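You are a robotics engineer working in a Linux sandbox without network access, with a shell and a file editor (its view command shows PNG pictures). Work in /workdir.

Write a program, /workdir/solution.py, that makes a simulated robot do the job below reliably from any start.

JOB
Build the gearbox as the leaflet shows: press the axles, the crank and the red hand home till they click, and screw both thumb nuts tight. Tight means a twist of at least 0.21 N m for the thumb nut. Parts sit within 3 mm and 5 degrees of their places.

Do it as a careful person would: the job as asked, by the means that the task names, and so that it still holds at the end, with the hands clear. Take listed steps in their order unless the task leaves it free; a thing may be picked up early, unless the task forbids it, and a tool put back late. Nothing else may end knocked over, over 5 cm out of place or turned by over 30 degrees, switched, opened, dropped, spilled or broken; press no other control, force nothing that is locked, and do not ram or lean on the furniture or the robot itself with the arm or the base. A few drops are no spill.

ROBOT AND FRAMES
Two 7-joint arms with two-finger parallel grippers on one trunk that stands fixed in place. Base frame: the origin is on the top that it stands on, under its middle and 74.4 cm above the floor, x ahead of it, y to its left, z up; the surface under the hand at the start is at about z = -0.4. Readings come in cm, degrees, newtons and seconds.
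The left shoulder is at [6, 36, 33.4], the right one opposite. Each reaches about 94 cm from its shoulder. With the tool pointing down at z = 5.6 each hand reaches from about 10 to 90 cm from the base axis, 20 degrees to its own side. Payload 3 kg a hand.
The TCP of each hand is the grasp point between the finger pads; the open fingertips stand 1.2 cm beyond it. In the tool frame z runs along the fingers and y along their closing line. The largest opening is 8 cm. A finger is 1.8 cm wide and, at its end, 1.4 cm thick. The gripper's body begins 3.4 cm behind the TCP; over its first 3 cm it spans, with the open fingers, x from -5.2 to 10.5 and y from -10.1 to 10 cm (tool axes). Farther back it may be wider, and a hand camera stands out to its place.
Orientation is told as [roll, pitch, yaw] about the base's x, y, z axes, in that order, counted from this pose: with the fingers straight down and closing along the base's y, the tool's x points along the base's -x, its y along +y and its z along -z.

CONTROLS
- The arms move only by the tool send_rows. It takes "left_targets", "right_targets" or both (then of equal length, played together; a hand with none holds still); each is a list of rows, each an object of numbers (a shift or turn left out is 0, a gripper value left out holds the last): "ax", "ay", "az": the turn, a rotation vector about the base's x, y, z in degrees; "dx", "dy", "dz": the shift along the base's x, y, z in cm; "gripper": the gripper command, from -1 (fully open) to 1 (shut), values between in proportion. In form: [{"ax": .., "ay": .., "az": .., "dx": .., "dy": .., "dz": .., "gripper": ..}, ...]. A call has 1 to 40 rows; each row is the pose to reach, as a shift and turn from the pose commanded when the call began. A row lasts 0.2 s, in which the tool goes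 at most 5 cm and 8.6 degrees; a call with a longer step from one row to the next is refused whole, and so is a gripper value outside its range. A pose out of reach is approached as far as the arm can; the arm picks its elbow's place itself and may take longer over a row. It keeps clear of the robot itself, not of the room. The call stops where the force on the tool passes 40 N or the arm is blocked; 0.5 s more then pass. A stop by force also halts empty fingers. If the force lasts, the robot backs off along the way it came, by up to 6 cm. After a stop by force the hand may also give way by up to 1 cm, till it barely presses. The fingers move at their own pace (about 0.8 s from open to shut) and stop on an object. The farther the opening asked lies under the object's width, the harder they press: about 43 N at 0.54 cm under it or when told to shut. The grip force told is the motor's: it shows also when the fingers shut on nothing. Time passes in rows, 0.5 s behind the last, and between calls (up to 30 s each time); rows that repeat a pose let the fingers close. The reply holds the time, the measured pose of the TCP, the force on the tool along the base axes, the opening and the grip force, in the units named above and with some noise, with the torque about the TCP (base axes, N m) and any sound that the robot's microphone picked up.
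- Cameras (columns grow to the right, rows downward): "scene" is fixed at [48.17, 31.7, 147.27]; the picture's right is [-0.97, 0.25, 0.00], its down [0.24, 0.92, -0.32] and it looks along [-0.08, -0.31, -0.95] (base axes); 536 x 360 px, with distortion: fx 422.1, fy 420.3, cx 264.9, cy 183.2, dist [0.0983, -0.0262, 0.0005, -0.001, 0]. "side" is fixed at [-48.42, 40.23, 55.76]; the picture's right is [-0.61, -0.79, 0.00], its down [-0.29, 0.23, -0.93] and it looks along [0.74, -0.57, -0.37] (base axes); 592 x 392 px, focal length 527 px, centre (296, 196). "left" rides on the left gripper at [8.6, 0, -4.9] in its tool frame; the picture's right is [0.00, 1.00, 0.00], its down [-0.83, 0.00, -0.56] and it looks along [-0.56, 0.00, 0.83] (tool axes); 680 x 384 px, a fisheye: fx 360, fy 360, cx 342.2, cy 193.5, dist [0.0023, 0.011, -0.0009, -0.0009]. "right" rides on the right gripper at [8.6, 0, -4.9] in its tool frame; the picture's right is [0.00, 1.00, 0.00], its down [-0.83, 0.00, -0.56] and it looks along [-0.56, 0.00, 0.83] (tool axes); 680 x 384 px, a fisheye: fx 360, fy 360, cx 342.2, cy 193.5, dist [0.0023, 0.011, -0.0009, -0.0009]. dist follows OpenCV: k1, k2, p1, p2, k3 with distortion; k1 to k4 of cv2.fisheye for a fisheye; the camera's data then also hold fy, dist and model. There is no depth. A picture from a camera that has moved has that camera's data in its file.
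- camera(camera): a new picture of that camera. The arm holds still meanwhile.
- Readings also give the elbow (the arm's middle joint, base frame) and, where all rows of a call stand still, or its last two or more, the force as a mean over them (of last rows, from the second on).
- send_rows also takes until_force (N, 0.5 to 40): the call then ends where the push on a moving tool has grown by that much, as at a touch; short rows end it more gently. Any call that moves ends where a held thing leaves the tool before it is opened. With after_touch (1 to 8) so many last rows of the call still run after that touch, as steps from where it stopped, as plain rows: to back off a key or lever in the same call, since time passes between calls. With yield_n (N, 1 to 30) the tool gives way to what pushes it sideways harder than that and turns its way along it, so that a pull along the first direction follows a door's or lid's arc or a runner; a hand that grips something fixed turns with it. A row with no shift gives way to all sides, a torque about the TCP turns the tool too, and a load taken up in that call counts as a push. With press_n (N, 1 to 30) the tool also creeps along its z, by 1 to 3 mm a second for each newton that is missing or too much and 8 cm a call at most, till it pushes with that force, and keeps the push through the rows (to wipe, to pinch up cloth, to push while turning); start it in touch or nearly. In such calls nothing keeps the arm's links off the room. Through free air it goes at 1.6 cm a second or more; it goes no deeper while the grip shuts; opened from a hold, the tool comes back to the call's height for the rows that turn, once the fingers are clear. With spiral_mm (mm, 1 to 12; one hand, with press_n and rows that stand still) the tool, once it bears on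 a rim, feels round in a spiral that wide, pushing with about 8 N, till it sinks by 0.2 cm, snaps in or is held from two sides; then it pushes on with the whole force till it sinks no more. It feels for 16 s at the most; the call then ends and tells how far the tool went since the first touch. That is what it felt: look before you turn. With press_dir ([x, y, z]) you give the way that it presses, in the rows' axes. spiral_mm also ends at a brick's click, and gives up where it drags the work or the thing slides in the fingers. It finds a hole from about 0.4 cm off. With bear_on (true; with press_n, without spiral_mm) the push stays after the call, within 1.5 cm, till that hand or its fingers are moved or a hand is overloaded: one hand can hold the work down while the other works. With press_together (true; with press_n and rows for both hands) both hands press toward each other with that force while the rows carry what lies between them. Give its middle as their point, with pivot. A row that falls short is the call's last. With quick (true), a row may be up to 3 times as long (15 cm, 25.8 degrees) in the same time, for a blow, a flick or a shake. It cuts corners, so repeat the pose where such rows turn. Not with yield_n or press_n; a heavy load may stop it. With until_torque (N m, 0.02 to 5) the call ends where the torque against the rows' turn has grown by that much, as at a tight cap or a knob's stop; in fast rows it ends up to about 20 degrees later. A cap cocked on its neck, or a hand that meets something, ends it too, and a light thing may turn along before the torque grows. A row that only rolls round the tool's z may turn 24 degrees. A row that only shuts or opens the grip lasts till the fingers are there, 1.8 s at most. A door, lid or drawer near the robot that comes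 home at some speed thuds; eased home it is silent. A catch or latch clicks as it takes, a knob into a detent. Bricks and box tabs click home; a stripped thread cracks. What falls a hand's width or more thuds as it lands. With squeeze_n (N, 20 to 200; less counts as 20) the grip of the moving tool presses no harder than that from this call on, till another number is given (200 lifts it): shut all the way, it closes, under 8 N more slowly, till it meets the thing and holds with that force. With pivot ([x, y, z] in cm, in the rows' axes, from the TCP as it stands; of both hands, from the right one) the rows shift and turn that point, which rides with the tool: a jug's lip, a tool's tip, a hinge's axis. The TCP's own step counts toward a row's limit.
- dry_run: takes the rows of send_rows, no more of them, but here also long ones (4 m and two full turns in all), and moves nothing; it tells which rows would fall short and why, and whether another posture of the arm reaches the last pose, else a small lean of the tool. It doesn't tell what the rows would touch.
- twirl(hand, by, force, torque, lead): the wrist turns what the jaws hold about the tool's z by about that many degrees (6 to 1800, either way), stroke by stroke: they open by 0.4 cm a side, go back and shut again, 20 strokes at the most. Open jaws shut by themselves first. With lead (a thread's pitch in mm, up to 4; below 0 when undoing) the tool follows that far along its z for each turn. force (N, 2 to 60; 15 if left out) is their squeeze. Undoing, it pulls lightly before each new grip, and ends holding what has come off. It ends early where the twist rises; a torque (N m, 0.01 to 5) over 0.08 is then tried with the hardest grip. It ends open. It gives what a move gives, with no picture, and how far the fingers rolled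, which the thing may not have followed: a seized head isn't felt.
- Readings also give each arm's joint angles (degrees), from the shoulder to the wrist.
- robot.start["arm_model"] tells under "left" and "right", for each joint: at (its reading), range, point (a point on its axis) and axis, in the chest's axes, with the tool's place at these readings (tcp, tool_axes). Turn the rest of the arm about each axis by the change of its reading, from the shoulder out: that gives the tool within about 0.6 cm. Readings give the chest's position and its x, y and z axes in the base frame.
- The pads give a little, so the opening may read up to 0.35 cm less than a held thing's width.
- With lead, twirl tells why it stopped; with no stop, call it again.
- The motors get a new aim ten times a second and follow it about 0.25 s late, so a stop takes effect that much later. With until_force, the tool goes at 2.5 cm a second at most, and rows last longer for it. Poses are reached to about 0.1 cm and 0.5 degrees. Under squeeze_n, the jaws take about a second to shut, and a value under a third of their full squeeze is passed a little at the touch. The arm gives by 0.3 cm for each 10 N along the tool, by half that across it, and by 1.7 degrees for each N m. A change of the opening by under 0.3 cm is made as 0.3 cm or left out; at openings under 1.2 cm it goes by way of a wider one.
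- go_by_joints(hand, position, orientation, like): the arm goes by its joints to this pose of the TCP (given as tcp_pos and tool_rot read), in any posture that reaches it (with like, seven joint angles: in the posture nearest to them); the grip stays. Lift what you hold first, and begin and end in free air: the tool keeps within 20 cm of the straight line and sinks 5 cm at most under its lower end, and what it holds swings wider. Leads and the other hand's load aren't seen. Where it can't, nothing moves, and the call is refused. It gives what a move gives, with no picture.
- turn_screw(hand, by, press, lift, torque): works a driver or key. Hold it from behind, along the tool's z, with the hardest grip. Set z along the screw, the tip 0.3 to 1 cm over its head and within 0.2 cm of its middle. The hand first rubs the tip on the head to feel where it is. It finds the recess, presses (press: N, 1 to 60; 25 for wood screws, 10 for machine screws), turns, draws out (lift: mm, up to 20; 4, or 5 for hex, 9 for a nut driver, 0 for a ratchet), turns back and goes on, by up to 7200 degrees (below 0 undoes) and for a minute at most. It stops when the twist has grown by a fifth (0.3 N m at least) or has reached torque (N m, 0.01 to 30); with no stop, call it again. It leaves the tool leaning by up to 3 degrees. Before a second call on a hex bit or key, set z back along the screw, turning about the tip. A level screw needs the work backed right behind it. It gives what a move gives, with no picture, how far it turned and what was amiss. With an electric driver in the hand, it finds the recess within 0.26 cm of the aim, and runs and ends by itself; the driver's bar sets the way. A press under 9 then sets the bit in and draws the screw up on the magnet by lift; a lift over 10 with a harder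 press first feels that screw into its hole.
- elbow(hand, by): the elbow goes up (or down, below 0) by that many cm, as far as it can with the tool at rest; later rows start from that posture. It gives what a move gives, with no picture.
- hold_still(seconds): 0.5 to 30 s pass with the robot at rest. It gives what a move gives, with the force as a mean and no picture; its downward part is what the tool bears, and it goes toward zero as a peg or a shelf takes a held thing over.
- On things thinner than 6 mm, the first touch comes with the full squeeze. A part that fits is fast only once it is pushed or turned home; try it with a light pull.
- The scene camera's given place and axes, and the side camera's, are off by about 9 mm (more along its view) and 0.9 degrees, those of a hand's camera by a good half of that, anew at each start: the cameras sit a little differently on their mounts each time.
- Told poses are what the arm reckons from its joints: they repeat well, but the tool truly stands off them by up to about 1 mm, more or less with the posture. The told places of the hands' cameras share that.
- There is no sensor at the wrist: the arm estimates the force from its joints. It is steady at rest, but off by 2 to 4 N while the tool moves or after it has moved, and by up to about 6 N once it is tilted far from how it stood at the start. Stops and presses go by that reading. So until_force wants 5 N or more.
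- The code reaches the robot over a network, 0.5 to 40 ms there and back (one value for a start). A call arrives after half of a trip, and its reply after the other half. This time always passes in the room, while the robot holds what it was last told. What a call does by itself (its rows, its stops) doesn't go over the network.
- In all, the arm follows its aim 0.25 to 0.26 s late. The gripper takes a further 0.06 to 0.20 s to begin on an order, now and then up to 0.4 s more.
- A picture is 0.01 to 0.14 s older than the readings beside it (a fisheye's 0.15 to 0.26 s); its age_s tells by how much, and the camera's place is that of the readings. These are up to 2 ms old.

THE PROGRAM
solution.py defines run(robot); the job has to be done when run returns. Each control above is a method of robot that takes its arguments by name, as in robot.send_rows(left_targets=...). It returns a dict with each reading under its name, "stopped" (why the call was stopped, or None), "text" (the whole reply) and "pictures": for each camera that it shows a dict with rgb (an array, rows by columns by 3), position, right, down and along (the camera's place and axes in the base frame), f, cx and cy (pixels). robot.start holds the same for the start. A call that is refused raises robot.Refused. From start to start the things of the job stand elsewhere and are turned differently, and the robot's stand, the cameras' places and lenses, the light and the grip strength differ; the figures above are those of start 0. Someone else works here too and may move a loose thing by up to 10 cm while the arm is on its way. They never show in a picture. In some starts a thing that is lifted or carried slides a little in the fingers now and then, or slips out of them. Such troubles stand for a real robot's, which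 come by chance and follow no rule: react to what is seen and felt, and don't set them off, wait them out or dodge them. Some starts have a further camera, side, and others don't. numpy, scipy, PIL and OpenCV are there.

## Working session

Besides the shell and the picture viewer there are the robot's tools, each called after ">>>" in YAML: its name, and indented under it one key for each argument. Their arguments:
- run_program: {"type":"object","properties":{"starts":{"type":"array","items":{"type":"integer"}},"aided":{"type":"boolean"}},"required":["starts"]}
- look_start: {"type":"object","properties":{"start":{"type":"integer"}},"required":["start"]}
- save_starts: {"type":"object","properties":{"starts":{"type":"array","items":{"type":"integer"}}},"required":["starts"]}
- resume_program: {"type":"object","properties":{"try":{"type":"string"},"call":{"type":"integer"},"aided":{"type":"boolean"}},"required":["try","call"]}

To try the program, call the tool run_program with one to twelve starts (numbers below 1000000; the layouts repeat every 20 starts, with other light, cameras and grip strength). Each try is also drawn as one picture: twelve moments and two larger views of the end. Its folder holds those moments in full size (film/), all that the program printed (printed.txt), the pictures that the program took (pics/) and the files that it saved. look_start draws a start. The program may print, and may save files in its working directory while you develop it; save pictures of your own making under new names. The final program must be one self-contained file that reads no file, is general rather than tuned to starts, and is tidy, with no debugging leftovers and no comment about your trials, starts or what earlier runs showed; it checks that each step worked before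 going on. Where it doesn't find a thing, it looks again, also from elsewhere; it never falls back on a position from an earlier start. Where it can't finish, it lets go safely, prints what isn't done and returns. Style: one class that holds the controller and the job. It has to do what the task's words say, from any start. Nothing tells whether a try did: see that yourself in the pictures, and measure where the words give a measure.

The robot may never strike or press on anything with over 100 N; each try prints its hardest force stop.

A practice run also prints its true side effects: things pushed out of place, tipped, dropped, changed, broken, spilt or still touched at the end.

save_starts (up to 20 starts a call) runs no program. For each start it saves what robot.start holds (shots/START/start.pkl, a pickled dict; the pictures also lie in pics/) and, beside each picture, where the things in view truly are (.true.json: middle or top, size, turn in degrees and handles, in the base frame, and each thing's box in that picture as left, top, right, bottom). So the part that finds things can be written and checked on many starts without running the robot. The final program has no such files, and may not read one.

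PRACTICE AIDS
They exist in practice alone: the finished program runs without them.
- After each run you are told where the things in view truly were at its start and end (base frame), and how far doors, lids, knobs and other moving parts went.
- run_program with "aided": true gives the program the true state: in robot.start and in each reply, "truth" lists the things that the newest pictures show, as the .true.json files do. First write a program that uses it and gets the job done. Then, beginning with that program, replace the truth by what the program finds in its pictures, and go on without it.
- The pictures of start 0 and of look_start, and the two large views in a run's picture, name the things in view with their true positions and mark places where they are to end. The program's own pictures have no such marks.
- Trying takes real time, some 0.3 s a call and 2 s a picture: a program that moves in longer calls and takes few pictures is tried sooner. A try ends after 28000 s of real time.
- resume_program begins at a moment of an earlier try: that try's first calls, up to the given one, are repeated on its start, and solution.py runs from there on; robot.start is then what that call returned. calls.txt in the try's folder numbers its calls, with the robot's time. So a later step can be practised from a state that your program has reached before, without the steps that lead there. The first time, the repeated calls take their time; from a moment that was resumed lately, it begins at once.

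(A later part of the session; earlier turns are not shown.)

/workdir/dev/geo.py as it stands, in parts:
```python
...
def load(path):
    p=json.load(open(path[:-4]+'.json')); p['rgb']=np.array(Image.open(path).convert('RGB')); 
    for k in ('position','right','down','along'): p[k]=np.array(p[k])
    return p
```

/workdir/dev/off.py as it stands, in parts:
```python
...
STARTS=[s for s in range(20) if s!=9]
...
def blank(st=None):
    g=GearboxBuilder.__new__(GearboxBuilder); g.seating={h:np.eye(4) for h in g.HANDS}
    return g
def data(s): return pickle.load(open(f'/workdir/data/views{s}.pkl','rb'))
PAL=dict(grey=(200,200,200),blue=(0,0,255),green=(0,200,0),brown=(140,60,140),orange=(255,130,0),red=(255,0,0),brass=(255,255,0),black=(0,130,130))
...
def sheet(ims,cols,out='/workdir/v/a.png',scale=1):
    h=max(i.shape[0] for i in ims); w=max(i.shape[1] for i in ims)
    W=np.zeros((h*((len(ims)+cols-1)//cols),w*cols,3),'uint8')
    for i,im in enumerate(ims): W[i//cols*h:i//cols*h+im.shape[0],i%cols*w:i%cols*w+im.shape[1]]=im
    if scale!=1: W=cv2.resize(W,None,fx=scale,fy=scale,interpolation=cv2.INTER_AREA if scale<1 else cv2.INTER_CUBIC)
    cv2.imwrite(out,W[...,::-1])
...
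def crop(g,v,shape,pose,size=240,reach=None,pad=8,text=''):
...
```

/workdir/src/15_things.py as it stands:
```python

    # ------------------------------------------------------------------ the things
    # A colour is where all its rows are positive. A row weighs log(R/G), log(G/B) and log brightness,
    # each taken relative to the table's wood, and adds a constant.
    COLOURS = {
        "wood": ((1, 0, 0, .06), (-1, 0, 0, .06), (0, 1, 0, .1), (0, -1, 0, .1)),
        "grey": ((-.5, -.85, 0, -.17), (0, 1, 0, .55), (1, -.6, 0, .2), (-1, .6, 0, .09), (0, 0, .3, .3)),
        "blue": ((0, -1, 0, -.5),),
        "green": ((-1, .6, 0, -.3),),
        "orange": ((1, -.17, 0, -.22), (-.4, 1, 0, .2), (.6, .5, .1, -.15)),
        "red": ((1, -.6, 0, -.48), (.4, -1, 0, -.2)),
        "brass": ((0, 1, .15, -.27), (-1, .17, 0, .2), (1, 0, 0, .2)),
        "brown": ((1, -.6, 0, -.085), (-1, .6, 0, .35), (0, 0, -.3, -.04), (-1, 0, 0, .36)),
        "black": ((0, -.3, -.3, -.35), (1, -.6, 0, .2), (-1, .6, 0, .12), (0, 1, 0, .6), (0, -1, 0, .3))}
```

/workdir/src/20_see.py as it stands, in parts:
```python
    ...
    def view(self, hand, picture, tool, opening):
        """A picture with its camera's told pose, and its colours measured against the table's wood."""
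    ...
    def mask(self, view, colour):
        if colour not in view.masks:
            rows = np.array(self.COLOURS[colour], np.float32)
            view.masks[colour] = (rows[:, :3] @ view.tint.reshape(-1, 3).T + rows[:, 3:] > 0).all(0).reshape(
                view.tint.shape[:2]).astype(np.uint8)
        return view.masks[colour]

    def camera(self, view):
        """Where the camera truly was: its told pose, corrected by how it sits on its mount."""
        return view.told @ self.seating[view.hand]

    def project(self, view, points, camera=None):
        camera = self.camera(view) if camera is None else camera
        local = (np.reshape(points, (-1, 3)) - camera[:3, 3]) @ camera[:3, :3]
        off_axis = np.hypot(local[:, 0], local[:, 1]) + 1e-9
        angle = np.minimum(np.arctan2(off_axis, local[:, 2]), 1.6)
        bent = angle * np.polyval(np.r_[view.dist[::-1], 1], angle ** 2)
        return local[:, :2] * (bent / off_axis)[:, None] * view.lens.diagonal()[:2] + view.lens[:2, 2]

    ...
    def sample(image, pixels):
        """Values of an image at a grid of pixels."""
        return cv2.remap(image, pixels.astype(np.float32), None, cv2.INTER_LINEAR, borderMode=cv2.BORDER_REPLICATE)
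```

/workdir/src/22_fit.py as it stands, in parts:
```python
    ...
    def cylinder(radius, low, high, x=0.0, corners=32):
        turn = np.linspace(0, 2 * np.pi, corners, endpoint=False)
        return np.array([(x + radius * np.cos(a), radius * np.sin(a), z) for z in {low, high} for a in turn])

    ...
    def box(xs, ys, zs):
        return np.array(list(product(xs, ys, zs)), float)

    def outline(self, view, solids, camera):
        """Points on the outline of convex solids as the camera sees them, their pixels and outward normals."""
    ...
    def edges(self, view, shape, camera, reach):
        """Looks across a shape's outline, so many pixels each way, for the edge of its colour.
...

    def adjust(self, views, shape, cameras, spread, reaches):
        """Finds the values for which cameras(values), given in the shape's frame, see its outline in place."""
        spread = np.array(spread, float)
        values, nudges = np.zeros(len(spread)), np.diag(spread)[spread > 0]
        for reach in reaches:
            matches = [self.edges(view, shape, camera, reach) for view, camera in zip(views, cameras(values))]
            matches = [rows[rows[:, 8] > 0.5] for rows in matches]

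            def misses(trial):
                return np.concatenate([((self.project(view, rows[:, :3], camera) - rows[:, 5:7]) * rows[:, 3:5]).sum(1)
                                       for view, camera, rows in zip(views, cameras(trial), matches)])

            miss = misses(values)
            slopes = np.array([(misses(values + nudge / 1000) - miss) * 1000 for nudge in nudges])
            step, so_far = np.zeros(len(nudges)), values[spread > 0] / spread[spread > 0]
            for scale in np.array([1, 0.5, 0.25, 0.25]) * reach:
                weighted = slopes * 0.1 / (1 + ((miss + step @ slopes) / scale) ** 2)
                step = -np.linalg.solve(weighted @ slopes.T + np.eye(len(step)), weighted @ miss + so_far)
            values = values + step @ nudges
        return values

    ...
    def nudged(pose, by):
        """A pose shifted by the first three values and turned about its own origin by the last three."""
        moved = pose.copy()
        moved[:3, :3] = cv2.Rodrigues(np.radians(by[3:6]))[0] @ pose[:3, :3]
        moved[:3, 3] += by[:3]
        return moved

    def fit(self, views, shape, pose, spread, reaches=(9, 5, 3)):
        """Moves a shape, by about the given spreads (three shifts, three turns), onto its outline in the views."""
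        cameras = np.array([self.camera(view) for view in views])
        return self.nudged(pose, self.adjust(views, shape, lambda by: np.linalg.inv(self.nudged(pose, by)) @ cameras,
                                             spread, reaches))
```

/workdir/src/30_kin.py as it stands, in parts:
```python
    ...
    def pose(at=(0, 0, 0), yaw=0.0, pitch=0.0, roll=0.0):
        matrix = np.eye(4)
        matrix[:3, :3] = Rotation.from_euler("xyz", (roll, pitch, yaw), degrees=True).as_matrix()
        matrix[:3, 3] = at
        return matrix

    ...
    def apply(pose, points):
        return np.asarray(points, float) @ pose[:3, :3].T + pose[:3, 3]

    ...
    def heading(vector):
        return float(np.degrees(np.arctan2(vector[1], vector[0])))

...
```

View /workdir/v/a.png

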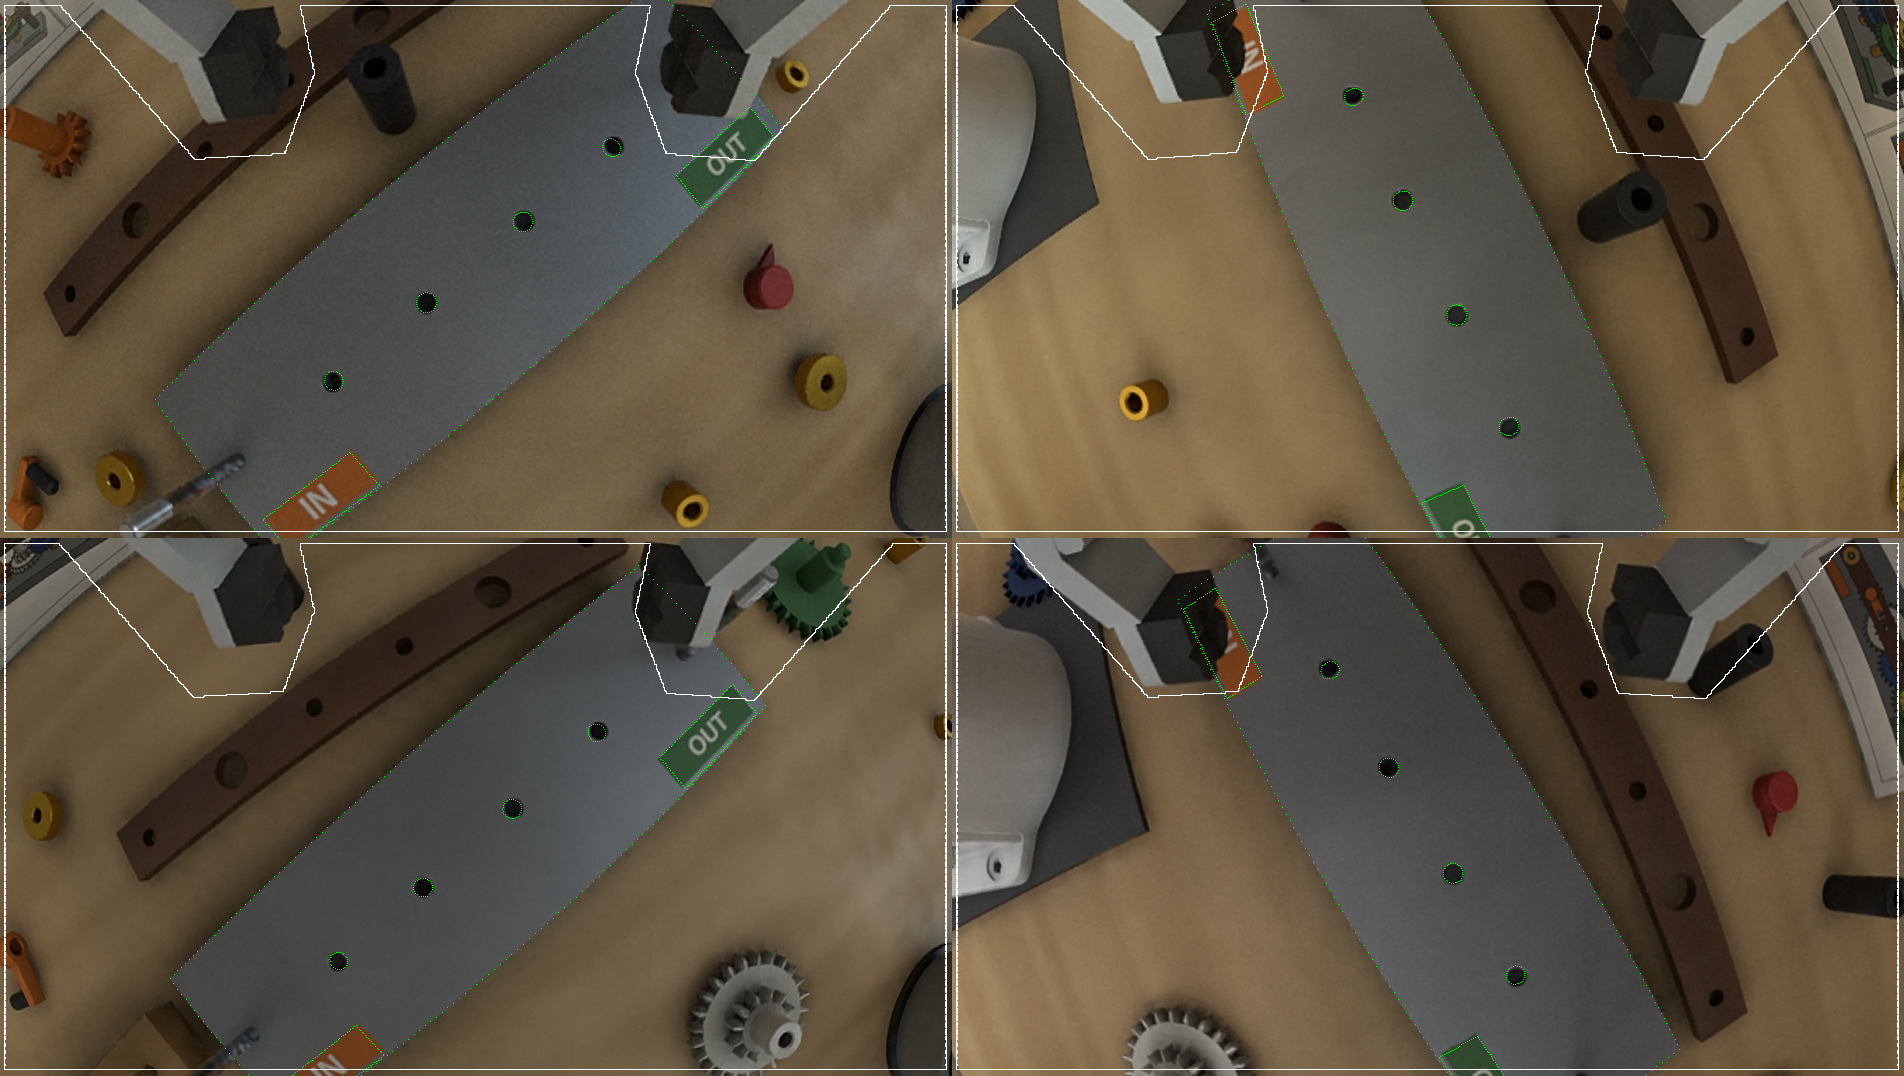

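```bash
cd /workdir && cat >> dev/off.py <<'E'
from scipy.spatial import cKDTree
def measure(g,groups,fn,q,free,spread,reaches=(3,3,2,2),verbose=True):
    """groups: list of [views,pose]; poses float by spread; q[free] shared."""
    q=np.array(q,float); sp=np.array(spread,float); idx=np.flatnonzero(sp>0)
    for reach in reaches:
        A=np.eye(len(free))*1.; b=np.zeros(len(free)); allr=[]
        for G in groups:
            Jq=[];Jp=[];R=[]
            for v in G[0]:
                cam=np.linalg.inv(G[1])@g.camera(v)
                for c in fn(q):
                    e=g.edges(v,{c:fn(q)[c]},cam,reach); e=e[e[:,8]>.5]
                    if not len(e): continue
                    def d(qq):
                        _,P,N=g.outline(v,fn(qq)[c],cam); k=cKDTree(P).query(e[:,5:7])[1]; return ((P[k]-e[:,5:7])*N[k]).sum(1)
                    r=-e[:,7]; R.append(r); cols=[]
                    for j in free:
                        dq=np.zeros(len(q)); dq[j]=.04
                        same=all(np.array_equal(x,y) for x,y in zip(fn(q+dq)[c],fn(q)[c]))
                        cols.append(r*0 if same else (d(q+dq)-d(q-dq))/.08)
                    Jq.append(np.array(cols).T); cols=[]
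                    for j in idx:
                        by=np.zeros(6); by[j]=1e-3
                        cols.append((((g.project(v,e[:,:3],np.linalg.inv(g.nudged(G[1],by))@g.camera(v))-e[:,5:7])*e[:,3:5]).sum(1)-r)/1e-3)
                    Jp.append(np.array(cols).T)
            if not R: G[2:]=[None]; continue
            Jq=np.vstack(Jq);Jp=np.vstack(Jp);R=np.concatenate(R); w=1/(1+(R/(reach/3))**2); allr.append(R)
            Hpp=np.linalg.inv(Jp.T*w@Jp+np.diag(10/sp[idx]**2)); Hqp=Jq.T*w@Jp
            A+=Jq.T*w@Jq-Hqp@Hpp@Hqp.T; b+=Jq.T@(w*R)-Hqp@Hpp@(Jp.T@(w*R)); G[2:]=[(Hpp,Hqp,Jp.T@(w*R))]
        dq=-np.linalg.solve(A,b); q[free]+=dq
        for G in groups:
            if G[2] is None: continue
            Hpp,Hqp,gp=G[2]; by=np.zeros(6); by[idx]=-Hpp@(gp+Hqp.T@dq); G[1]=g.nudged(G[1],by)
        if verbose: print(q.round(3),np.median(abs(np.concatenate(allr))).round(3))
    return q
E
cat > /tmp/t.py <<'E'
exec(open('/workdir/dev/off.py').read())
g=blank()
def base(q):
    L,W,H,x0,x1,y0,y1,u0,u1,h1,h2,h3,h4,r,hl,hy=q
    return {'grey':[g.box((-L,L),(-W,W),(2-H,2))],'orange':[g.box((x0,x1),(y0,y1),(2+hl,))],'green':[g.box((u0,u1),(y0,y1),(2+hl,))],
      'black':[g.cylinder(r,2,2,x)+(0,hy,0) for x in (h1,h2,h3,h4)]}
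q=np.array([16.5,5,2,-15.7,-9.7,-4.9,-2.9,9.7,15.7,-8.1,-2.7,2.7,8.1,.43,0,0])
for s in (3,7,12,13,16):
    st,V=data(s); T=st['truth'][0]; B=g.pose((*T['centre'][:2],T['foot_top_z'][0]),T['yaw'])
    groups=[]
    for h in g.HANDS:
        g.seating[h]=np.eye(4)
        vs=[g.view(h,v[2],v[3],8) for v in V if v[1]==h and v[0]=='calib']
        told=np.array([v.told for v in vs]); t=time.time()
        val=g.adjust(vs,base(q),lambda b:np.linalg.inv(g.nudged(B,b[:6]))@told@g.nudged(np.eye(4),b[6:]),(1,1,.5,0,0,2,.5,.5,.5,.7,.7,.7),(20,12,6,3,3))
        g.seating[h]=g.nudged(np.eye(4),val[6:])
        groups+=[[[v],g.nudged(B,val[:6])] for v in vs]
    q=measure(g,groups,base,q,list(range(1,16)),(.3,.3,.3,.5,.5,.5),(3,3,2,2,2),False)
    q=measure(g,groups,base,q,list(range(1,16)),(.3,.3,.3,.5,.5,.5),(2,))
    if s in (3,7):
      for G in groups: print(G[0][0].hand,(G[1][:3,3]-B[:3,3]),Rotation.from_matrix(G[1][:3,:3]@B[:3,:3].T).as_rotvec(degrees=True))
E
python3 /tmp/t.py
```

```text
[ 16.5     4.976   1.416 -15.537  -9.517  -4.684  -2.884   9.497  15.527  -8.181  -2.724   2.73    8.177   0.437   0.035   0.005] 0.153
left [ 0.037 -0.157  0.061] [-0.512 -0.306 -0.111]
left [-0.045 -0.115  0.044] [-0.253 -0.089 -0.062]
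left [ 0.015 -0.035  0.017] [-0.278 -0.357 -0.154]
left [ 0.053 -0.123  0.073] [-0.225 -0.33  -0.146]
left [ 0.052 -0.027  0.126] [ 0.159  0.038 -0.056]
left [ 0.12  -0.063  0.014] [ 0.04   0.035 -0.148]
left [ 0.075 -0.151 -0.001] [-0.315 -0.084 -0.002]
right [-0.004  0.097  0.266] [-0.137 -0.465 -0.491]
right [-0.128 -0.082  0.257] [-0.247 -0.34  -0.243]
right [ 0.057 -0.105  0.322] [-0.255 -0.557 -0.64 ]
right [ 0.061 -0.032  0.26 ] [-0.236 -0.56  -0.412]
right [-0.027 -0.121  0.207] [ 0.117  0.061 -0.658]
right [ 0.105 -0.064  0.227] [ 0.136  0.179 -0.516]
right [0.046 0.034 0.299] [ 0.186  0.341 -0.78 ]
[ 16.5     4.994  -0.007 -15.534  -9.513  -4.696  -2.897   9.517  15.539  -8.17   -2.711   2.744   8.202   0.435   0.037  -0.004] 0.117
left [-0.091  0.013 -0.042] [-0.004  0.071  0.369]
left [-0.087  0.004 -0.07 ] [-0.004 -0.126  0.354]
left [-0.089  0.039 -0.051] [-0.086 -0.114  0.41 ]
left [-0.098 -0.004 -0.064] [ 0.009 -0.241  0.492]
left [-0.094  0.029 -0.031] [-0.038 -0.045  0.548]
left [-0.124 -0.004 -0.029] [-0.152  0.145  0.567]
left [-0.091  0.002 -0.034] [ 0.069 -0.115  0.544]
right [-0.101  0.117 -0.159] [-0.358 -0.113  0.203]
right [-0.088 -0.026 -0.09 ] [-0.393 -0.325  0.112]
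right [-0.039  0.047 -0.115] [ 0.139 -0.396  0.068]
right [-0.059 -0.008 -0.083] [ 0.128 -0.282  0.259]
right [-0.081 -0.009 -0.094] [ 0.243 -0.149  0.022]
right [-0.05  -0.011 -0.063] [ 0.115  0.278 -0.019]
right [-0.058 -0.035 -0.078] [-0.169  0.158  0.295]
[ 16.5     4.994  -0.006 -15.529  -9.522  -4.698  -2.902   9.503  15.521  -8.191  -2.733   2.725   8.184   0.429   0.038  -0.003] 0.128
[ 16.5     4.994   0.021 -15.527  -9.519  -4.706  -2.905   9.503  15.525  -8.179  -2.724   2.734   8.19    0.429   0.031   0.005] 0.122
[ 16.5     4.993  -0.004 -15.532  -9.516  -4.696  -2.897   9.51   15.528  -8.176  -2.719   2.738   8.19    0.435   0.043  -0.003] 0.122
```

```bash
cd /workdir && cat > /tmp/t.py <<'E'
exec(open('/workdir/dev/off.py').read())
g=blank()
shape={'grey':[g.box((-16.5,16.5),(-5,5),(2,))],'orange':[g.box((-15.5,-9.5),(-4.7,-2.9),(2.04,))],'green':[g.box((9.5,15.5),(-4.7,-2.9),(2.04,))],
      'black':[g.cylinder(.43,2,2,x) for x in (-8.175,-2.725,2.725,8.175)]}
ims=[];C={};Z=[]
for s in STARTS:
    st,V=data(s); T=st['truth'][0]; B=g.pose((*T['centre'][:2],T['foot_top_z'][0]),T['yaw'])
    for h in g.HANDS:
        g.seating[h]=np.eye(4)
        vs=[g.view(h,v[2],v[3],8) for v in V if v[1]==h and v[0]=='calib']
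        told=np.array([v.told for v in vs]); t=time.time()
        val=g.adjust(vs,shape,lambda b:np.linalg.inv(g.nudged(B,b[:6]))@told@g.nudged(np.eye(4),b[6:]),(1,1,.5,0.1,0.1,2,.5,.5,.5,.7,.7,.7),(20,12,6,3,3))
        g.seating[h]=g.nudged(np.eye(4),val[6:]); P=g.nudged(B,val[:6]); C[s,h]=(g.seating[h],P)
        d=np.array([g.fit([v],shape,P,(.5,.5,0,0,0,1),(3,2))[:2,3]-P[:2,3] for v in vs])
        print(s,h[0],len(vs),val.round(2),'per-view xy max mm',(abs(d).max()*10).round(2)); Z.append(val)
        v=vs[2]; y,x=np.meshgrid(np.arange(3.6,6.2,.02),np.arange(-.6,1.6,.02))
        pts=g.apply(v.tool,np.c_[x.ravel(),y.ravel(),0*x.ravel()+1.2]); im=g.sample(v.rgb,g.project(v,pts).reshape(*x.shape,2))
        im=np.clip(im*(110/im.mean()),0,255).astype('uint8'); im[::3,20]=im[::3,90]=im[75,::3]=(255,0,0); cv2.putText(im,f'{s}{h[0]}',(2,105),0,.4,(255,255,0)); ims.append(im)
print(np.mean(Z,0),np.std(Z,0))
sheet(ims,10,scale=1.4); pickle.dump(C,open('data/calib.pkl','wb'))
E
python3 /tmp/t.py
```

```text
0 l 7 [ 0.01 -0.02  0.08  0.05 -0.02  0.34 -0.29 -0.2   0.2  -0.62 -0.36  0.22] per-view xy max mm 0.81
0 r 7 [-0.1  -0.04  0.11 -0.09  0.01 -0.21  0.15 -0.01 -0.67 -0.68 -0.4  -0.47] per-view xy max mm 0.66
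1 l 7 [-0.09  0.05  0.09  0.05  0.01 -0.11  0.22  0.14  2.19 -0.77 -0.32  0.24] per-view xy max mm 1.13
1 r 6 [-0.11  0.11  0.1  -0.06  0.01  0.49 -0.18 -0.56  0.   -0.29  0.57 -0.19] per-view xy max mm 1.28
2 l 6 [ 0.01 -0.04 -0.04 -0.05  0.01  0.19 -0.59 -0.29 -0.02 -0.1   0.39 -0.18] per-view xy max mm 0.51
2 r 7 [ 0.02  0.03 -0.08  0.02  0.   -0.61 -0.31 -0.13 -0.9   0.3  -0.2   0.17] per-view xy max mm 0.5
3 l 7 [ 0.06 -0.1  -0.12 -0.11 -0.    0.   -0.01  0.15  0.28  0.25  0.39  0.26] per-view xy max mm 0.5
3 r 7 [ 0.03 -0.04  0.06 -0.03 -0.03 -0.35  0.16 -0.14  0.29  0.16 -0.15 -0.2 ] per-view xy max mm 0.77
4 l 7 [ 0.01 -0.07  0.    0.03 -0.06 -0.51  0.02  0.09  0.26 -0.21 -0.03  0.03] per-view xy max mm 0.67
4 r 7 [ 0.04 -0.1  -0.02 -0.01  0.   -0.07 -0.17  0.47  0.36  0.02 -0.49 -0.18] per-view xy max mm 0.53
5 l 7 [ 0.02  0.04  0.12  0.05 -0.01 -0.1   0.14 -0.04  0.08 -0.34  0.07 -0.14] per-view xy max mm 0.53
5 r 7 [ 0.02  0.03 -0.06  0.02 -0.02 -0.09 -0.32 -0.1   0.31  0.03  0.7  -0.55] per-view xy max mm 0.81
6 l 7 [-0.04 -0.02 -0.19 -0.   -0.01 -0.66 -0.15 -0.22 -0.22  0.48  0.43  0.49] per-view xy max mm 1.02
6 r 7 [-0.02  0.01 -0.06  0.06 -0.02 -1.42 -0.22 -0.18 -0.17  0.04 -0.5   0.64] per-view xy max mm 0.61
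7 l 7 [-0.1  -0.01 -0.03  0.06  0.    0.46 -0.41 -0.46 -0.76 -0.05  0.4  -0.4 ] per-view xy max mm 0.34
7 r 7 [-0.07 -0.01 -0.09 -0.02 -0.    0.16 -0.18  0.47  0.41 -0.81  0.05  0.28] per-view xy max mm 1.21
8 l 7 [ 0.05  0.02  0.03 -0.04 -0.04 -0.16 -0.13  0.21 -0.37 -0.15  0.35  0.52] per-view xy max mm 0.78
8 r 7 [ 0.04 -0.   -0.07  0.09 -0.02  0.72  0.47 -0.05  0.8  -0.08  0.35 -0.1 ] per-view xy max mm 0.5
10 l 7 [ 0.05  0.05 -0.02 -0.01 -0.01 -0.7   0.99  0.16  0.59 -0.58 -0.56  0.68] per-view xy max mm 0.84
10 r 7 [ 0.04  0.02 -0.01 -0.06 -0.04 -0.33  0.23 -0.54 -0.17 -0.08  0.    0.34] per-view xy max mm 0.62
11 l 7 [ 0.01 -0.05 -0.05 -0.03 -0.02 -0.35 -0.21  0.04  0.53 -0.04 -0.07  0.36] per-view xy max mm 0.35
11 r 7 [-0.03 -0.01 -0.15 -0.06  0.02 -0.18 -0.6  -0.58  0.13  0.35  0.19 -0.44] per-view xy max mm 0.28
12 l 7 [ 0.05 -0.   -0.02 -0.09 -0.01  0.4   0.15 -0.39  0.44 -0.18  0.29 -0.17] per-view xy max mm 0.49
12 r 7 [-0.01  0.02  0.22 -0.13  0.   -0.52 -0.37 -0.07  0.21 -0.41 -0.92  0.99] per-view xy max mm 1.09
13 l 7 [-0.03 -0.06  0.03  0.03  0.    0.05 -0.58  0.21  0.17  0.05  0.27 -0.08] per-view xy max mm 1.18
13 r 7 [-0.03 -0.01  0.01 -0.07 -0.01 -0.33  0.56  0.41 -0.01  0.18  0.21 -0.21] per-view xy max mm 0.58
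14 l 7 [-0.03 -0.07  0.13 -0.05 -0.02  0.27  0.47 -0.61 -0.04  0.43 -0.48  0.57] per-view xy max mm 0.88
14 r 7 [-0.01 -0.06 -0.32 -0.11  0.01  0.18  0.21 -0.26  0.2  -0.33 -0.51  0.32] per-view xy max mm 0.77
15 l 7 [-0.    0.02 -0.11  0.03 -0.06  0.45  0.2   0.23 -0.16 -0.38  0.53 -0.95] per-view xy max mm 0.66
15 r 7 [-0.04 -0.    0.17  0.   -0.    0.17  0.05  0.38  0.28 -0.52 -0.07  0.36] per-view xy max mm 0.32
16 l 7 [ 0.01 -0.02  0.03 -0.03 -0.02  0.43  0.1   0.14 -0.77 -0.22 -0.13 -0.2 ] per-view xy max mm 0.54
16 r 7 [ 0.07 -0.05 -0.13 -0.08  0.   -0.27  0.24 -0.05  0.05 -0.32 -0.17 -0.33] per-view xy max mm 0.22
17 l 7 [-0.04  0.02 -0.07  0.03  0.    0.18 -0.6  -0.04  0.62  0.22  0.49  0.21] per-view xy max mm 0.2
17 r 7 [ 0.01 -0.05 -0.17 -0.11 -0.01  0.24 -0.29 -0.07  0.05 -0.09 -0.01 -0.1 ] per-view xy max mm 1.18
18 l 7 [-0.06  0.06 -0.08  0.02 -0.02 -0.11  0.46 -0.38  0.41 -0.58  0.14  0.16] per-view xy max mm 0.83
18 r 7 [ 0.    0.06  0.   -0.01 -0.03 -0.46  0.15  0.44  0.17 -0.11  0.17 -0.22] per-view xy max mm 0.37
19 l 7 [-0.01  0.1  -0.12  0.09 -0.04  0.84  0.02  0.8  -0.05  0.38  0.86 -0.86] per-view xy max mm 0.64
19 r 7 [ 0.02  0.01 -0.06  0.01 -0.06  0.18 -0.07 -0.23 -0.39  0.01  0.21  0.15] per-view xy max mm 0.72
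[-0.007 -0.005 -0.023 -0.016 -0.012 -0.047 -0.018 -0.034  0.114 -0.132  0.044  0.027] [0.046 0.048 0.105 0.058 0.021 0.438 0.349 0.325 0.516 0.333 0.393 0.413]
```

View /workdir/v/a.png

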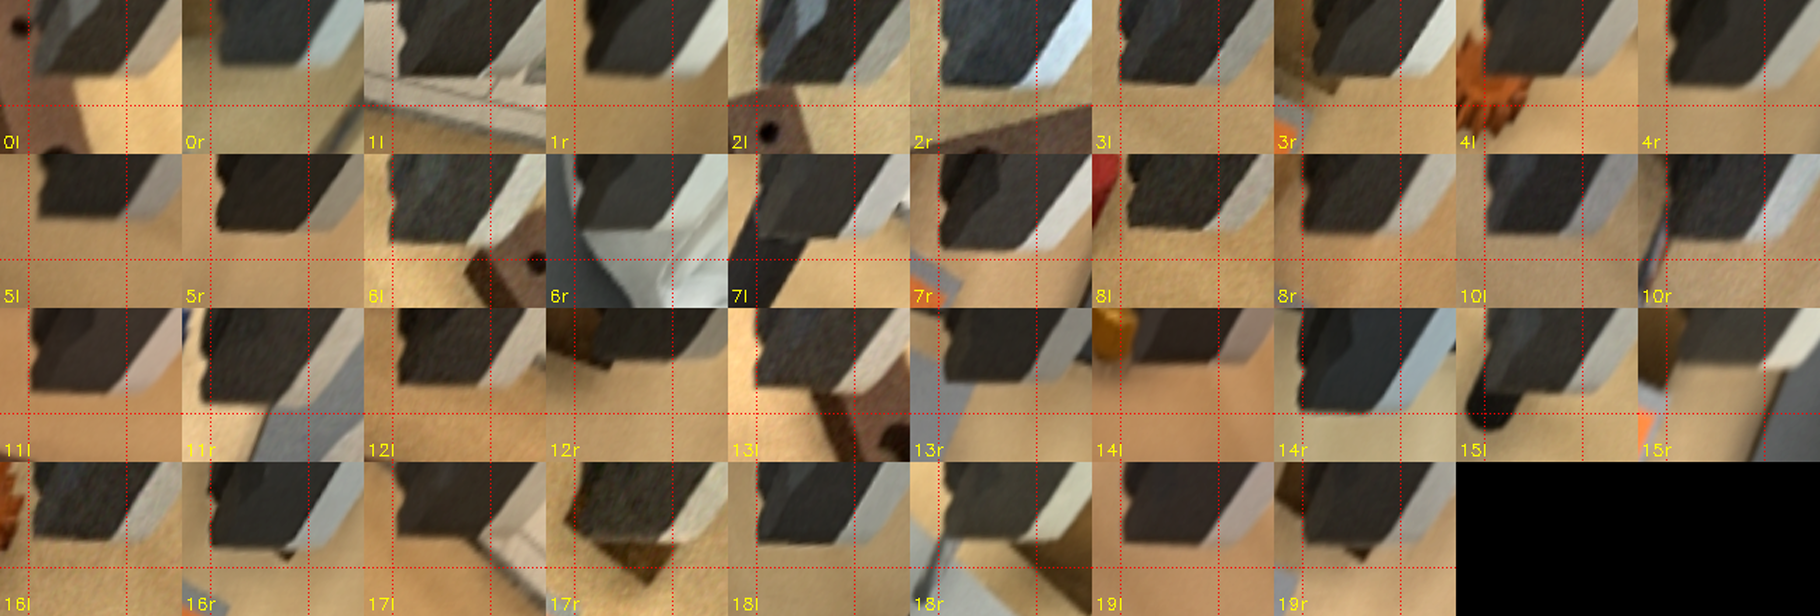

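```bash
cd /workdir && python3 - <<'E'
s=open('/workdir/src/22_fit.py').read()
s=s.replace('''    def adjust(self, views, shape, cameras, spread, reaches):
        """Finds the values for which cameras(values), given in the shape's frame, see its outline in place."""''','''    def adjust(self, views, shapes, cameras, spread, reaches):
        """Finds the values for which cameras(values), each in its shape's frame, see the outlines in place."""''')
s=s.replace('''[self.edges(view, shape, camera, reach) for view, camera in zip(views, cameras(values))]''','''[self.edges(*each, reach) for each in zip(views, shapes, cameras(values))]''')
s=s.replace('''        return self.nudged(pose, self.adjust(views, shape, lambda by: np.linalg.inv(self.nudged(pose, by)) @ cameras,
                                             spread, reaches))''','''        return self.nudged(pose, self.adjust(
            views, [shape] * len(views), lambda by: np.linalg.inv(self.nudged(pose, by)) @ cameras, spread, reaches))''')
open('/workdir/src/22_fit.py','w').write(s)
s=open('/workdir/src/15_things.py').read()
s=s.replace('''        "blue":''','''        "neutral": ((-.5, -.85, 0, -.1), (0, 1, 0, .55)),
        "blue":''')
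open('/workdir/src/15_things.py','w').write(s)
E
cat > /tmp/t.py <<'E'
exec(open('/workdir/dev/off.py').read())
g=blank(); C=pickle.load(open('data/calib.pkl','rb'))
ims=[]
for s,h in ((4,'right'),(11,'left'),(18,'right'),(1,'left')):
    st,V=data(s); g.seating[h]=C[s,h][0]
    vs=[g.view(h,v[2],v[3],8) for v in V if v[1]==h and v[0]=='survey']
    v=vs[0]; v.rgb=np.median([w.rgb for w in vs],0).astype('uint8')
    for sd in (1,-1):
        sh={'neutral':[g.box((-.85,.85),(sd*4,sd*5.4),(-.6,1.2))]}
        ims.append(crop(g,v,sh,v.tool,440,pad=20,text=f'{s}{h}'))
sheet(ims,4)
E
python3 /tmp/t.py
```

```text
(no output)
```

View /workdir/v/a.png

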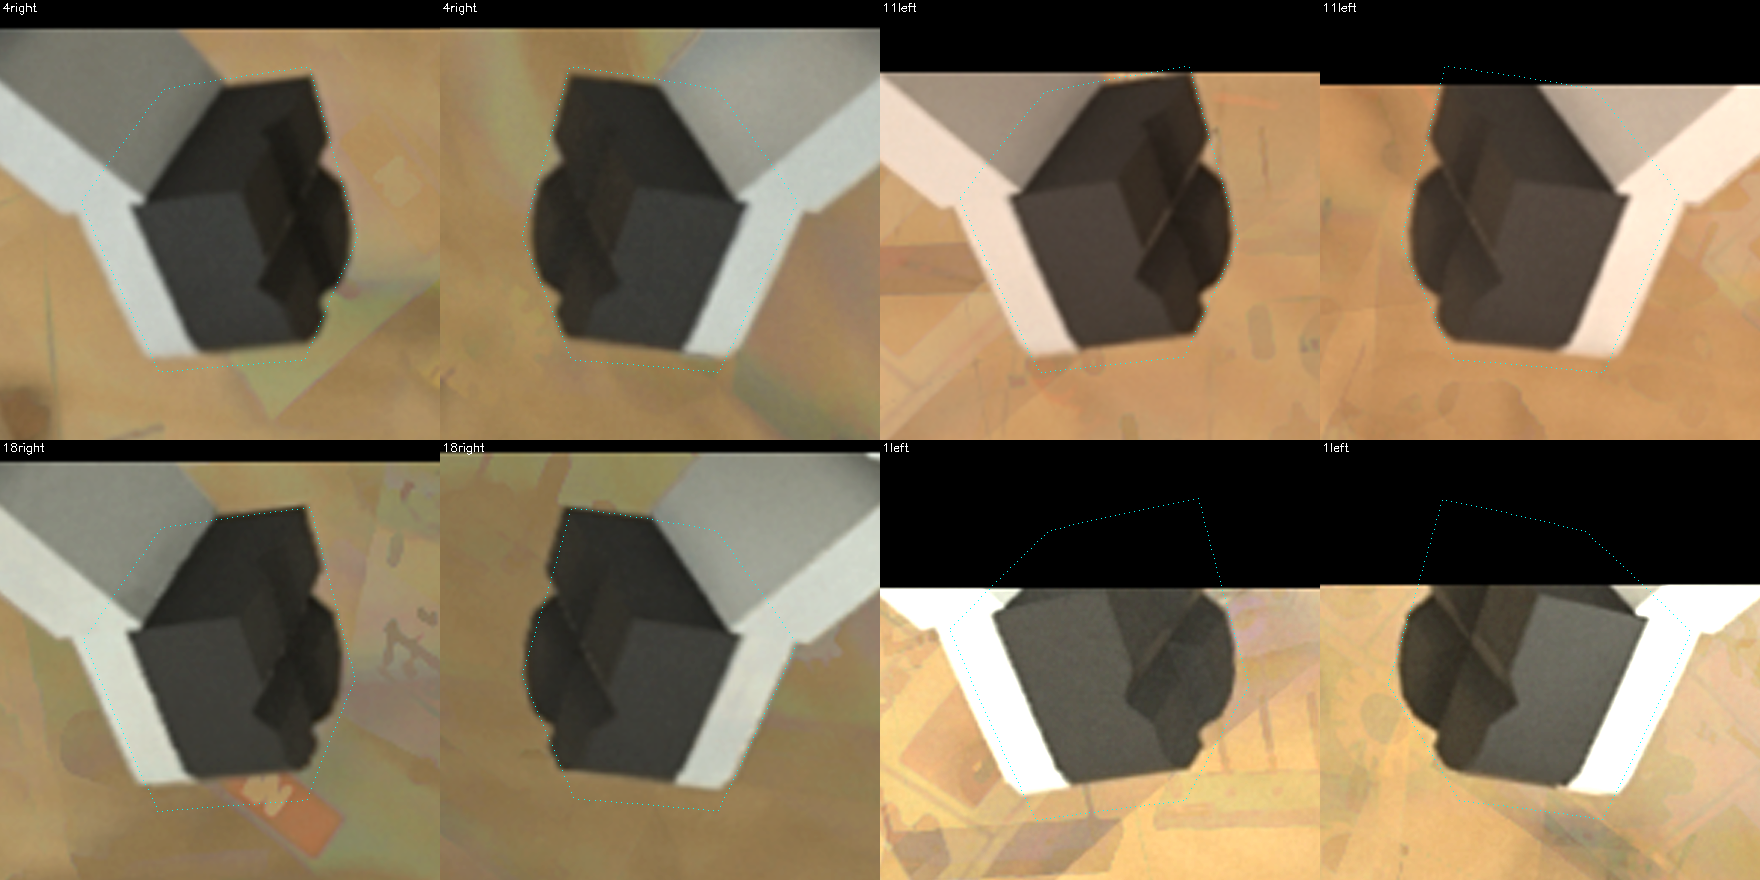

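```bash
cd /workdir && cat > /tmp/t.py <<'E'
exec(open('/workdir/dev/off.py').read())
import copy
g=blank(); C=pickle.load(open('data/calib.pkl','rb'))
shape={'grey':[g.box((-16.5,16.5),(-5,5),(2,))],'orange':[g.box((-15.5,-9.5),(-4.7,-2.9),(2.04,))],'green':[g.box((9.5,15.5),(-4.7,-2.9),(2.04,))],
      'black':[g.cylinder(.43,2,2,x) for x in (-8.175,-2.725,2.725,8.175)]}
def pads(q):
    x0,x1,y0,y1,z0,z1=q
    return {'neutral':[g.box((x0,x1),(sd*y0,sd*y1),(z0,z1)) for sd in (1,-1)]}
def bare(v):
    w=copy.copy(v); w.hidden=np.pad(np.zeros((376,672),'uint8'),4,constant_values=1); return w
groups=[]
for s in STARTS:
    st,V=data(s); T=st['truth'][0]; B=g.pose((*T['centre'][:2],T['foot_top_z'][0]),T['yaw'])
    for h in g.HANDS:
        g.seating[h]=C[s,h][0]
        vs=[g.view(h,v[2],v[3],8) for v in V if v[1]==h and v[0]=='calib']
        told=np.array([v.told for v in vs])
        val=g.adjust(vs,[shape]*len(vs),lambda b:np.linalg.inv(g.nudged(B,b[:6]))@told@g.nudged(np.eye(4),b[6:]),(1,1,0,0.1,0.1,.05,.5,.5,.8,.7,.7,.7),(20,12,6,3,3))
        S=g.nudged(np.eye(4),val[6:]); ws=[]
        for v in [v for v in V if v[1]==h and v[0]=='survey'][-3:]:
            w=bare(g.view(h,v[2],v[3],8)); g.mask(w,'neutral'); w.tint=None; w.told=np.linalg.inv(w.tool)@w.told@S; ws.append(w)
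        groups.append([ws,np.eye(4)])
        if s<2: print((np.linalg.inv(vs[0].tool)@vs[0].told).round(4)[:3].ravel())
g.seating={h:np.eye(4) for h in g.HANDS}
q=np.array([-.85,.85,4,5.45,-.6,1.08])
for G in groups: G[1]=g.fit(G[0],pads(q),G[1],(.1,.1,.1,0,0,1),(12,6,3))
for k in range(4):
    q=measure(g,groups,pads,q,[0,2,3,4],(.3,.3,.3,0,0,1),(3,2))
    D=np.array([np.r_[G[1][:3,3],g.heading(G[1][:3,0])] for G in groups]); print(D.mean(0),D.std(0))
E
python3 /tmp/t.py
```

```text
[-0.001 -0.827 -0.562  8.523  1.    -0.001  0.     0.049 -0.001 -0.562  0.827 -4.855]
[-0.002 -0.827 -0.562  8.551  1.    -0.002 -0.001  0.073 -0.    -0.562  0.827 -4.95 ]
[-0.002 -0.827 -0.562  8.504  1.    -0.003  0.001  0.05  -0.002 -0.562  0.827 -4.865]
[-0.001 -0.828 -0.561  8.566  1.    -0.001 -0.001  0.049  0.001 -0.561  0.828 -4.96 ]
[-0.734  0.85   3.976  5.487 -0.587  1.08 ] 0.791
[-0.69   0.85   3.969  5.507 -0.588  1.08 ] 0.555
[-0.068  0.018 -0.078 -0.069] [0.033 0.034 0.05  0.368]
[-0.649  0.85   3.964  5.526 -0.598  1.08 ] 0.542
[-0.634  0.85   3.966  5.54  -0.606  1.08 ] 0.478
[-0.111  0.018 -0.054 -0.077] [0.033 0.033 0.052 0.365]
[-0.619  0.85   3.968  5.553 -0.616  1.08 ] 0.503
[-0.614  0.85   3.973  5.564 -0.622  1.08 ] 0.467
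[-0.144  0.018 -0.031 -0.079] [0.033 0.032 0.053 0.367]
[-0.609  0.85   3.977  5.574 -0.628  1.08 ] 0.496
[-0.609  0.85   3.983  5.584 -0.633  1.08 ] 0.462
[-0.171  0.018 -0.011 -0.079] [0.034 0.032 0.053 0.368]
```

```bash
cd /workdir && cat > /tmp/t2.py <<'E'
exec(open('/workdir/dev/off.py').read())
g=blank()
for s in (0,5):
    st,V=data(s)
    for v in V[::2]:
        w=g.view(v[1],v[2],v[3],8); M=np.linalg.inv(w.tool)@w.told
        print(s,v[1],M[:3,3],Rotation.from_matrix(M[:3,:3]@np.array([[0,-.827,-.562],[1,0,0],[0,-.562,.827]]).T).as_rotvec(degrees=True),v[2]['age_s'])
E
python3 /tmp/t2.py
python3 - <<'E'
s=open('/tmp/t.py').read()
s=s[:s.index('for k in range(4)')]+'''
y,z=np.meshgrid(np.arange(3.2,6.4,.008),np.arange(-1.4,1.6,.008)); ims=[]
for sd in (1,-1):
    A=[]
    for G in groups:
        for v in G[0]:
            pts=g.apply(G[1],np.c_[0*y.ravel()+.87,sd*y.ravel(),z.ravel()]); im=g.sample(v.rgb,g.project(v,pts).reshape(*y.shape,2)); A.append((im*(110/im.mean())).astype('float32'))
    im=np.clip(np.mean(A,0),0,255).astype('uint8')
    for a in np.arange(3.5,6.4,.5): im[::4,int((a-3.2)/.008)]=(255,0,0)
    for a in np.arange(-1,1.6,.5): im[int((a+1.4)/.008),::4]=(255,0,0)
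    ims.append(im)
sheet(ims,2,scale=1.5)
D=np.array([np.r_[G[1][:3,3],g.heading(G[1][:3,0])] for G in groups]); print(D.mean(0),D.std(0))
'''
exec(s.replace("if s<2:","if 0:").replace("'data/","'/workdir/data/"))
E
```

```text
0 left [ 8.497  0.037 -4.905] [-0.02   0.014  0.072] 0.212
0 left [ 8.499  0.068 -4.856] [ 0.008 -0.     0.074] 0.209
0 left [ 8.475  0.031 -4.901] [0.016 0.066 0.021] 0.24
0 left [ 8.518  0.043 -4.866] [-0.058 -0.017  0.066] 0.232
0 left [ 8.523  0.049 -4.855] [-0.034  0.     0.043] 0.237
0 left [ 8.507  0.057 -4.87 ] [ 0.027 -0.019  0.102] 0.23
0 left [ 8.497  0.026 -4.895] [ 0.036 -0.007 -0.013] 0.217
0 left [ 8.487  0.058 -4.845] [0.01  0.002 0.06 ] 0.238
0 right [ 8.577  0.048 -4.928] [-0.012 -0.007  0.008] 0.245
0 right [ 8.58   0.054 -4.927] [-0.055  0.046  0.103] 0.243
0 right [ 8.557  0.064 -4.96 ] [-0.02   0.028  0.011] 0.251
0 right [ 8.576  0.024 -4.932] [-0.035 -0.017  0.071] 0.252
0 right [ 8.565  0.036 -4.95 ] [-0.051 -0.005  0.084] 0.228
0 right [ 8.595  0.067 -4.933] [-0.048  0.029  0.056] 0.243
0 right [ 8.569  0.073 -4.945] [ 0.003 -0.033  0.092] 0.228
5 left [ 8.494  0.05  -4.863] [-0.017  0.01  -0.022] 0.21
5 left [ 8.49   0.051 -4.863] [-0.035  0.015 -0.041] 0.223
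5 left [ 8.483  0.063 -4.837] [-0.016  0.005 -0.031] 0.213
5 left [ 8.481  0.041 -4.886] [-0.045 -0.097 -0.059] 0.212
5 left [ 8.484  0.063 -4.885] [ 0.038 -0.087 -0.019] 0.211
5 left [ 8.514  0.044 -4.86 ] [-0.063 -0.009 -0.073] 0.233
5 left [ 8.49   0.031 -4.88 ] [-0.055  0.08  -0.03 ] 0.216
5 left [ 8.483  0.047 -4.85 ] [ 0.056 -0.059 -0.009] 0.21
5 right [ 8.563  0.065 -4.931] [ 0.018 -0.064 -0.057] 0.249
5 right [ 8.555  0.036 -4.953] [-0.095 -0.001 -0.001] 0.218
5 right [ 8.577  0.081 -4.935] [-0.091 -0.03  -0.023] 0.218
5 right [ 8.579  0.08  -4.98 ] [ 0.019 -0.129 -0.016] 0.243
5 right [ 8.56   0.045 -4.955] [ 0.021 -0.027 -0.016] 0.238
5 right [ 8.549  0.068 -4.945] [-0.028 -0.003  0.006] 0.248
[ 0.001  0.019 -0.091 -0.045] [0.032 0.036 0.053 0.394]
```

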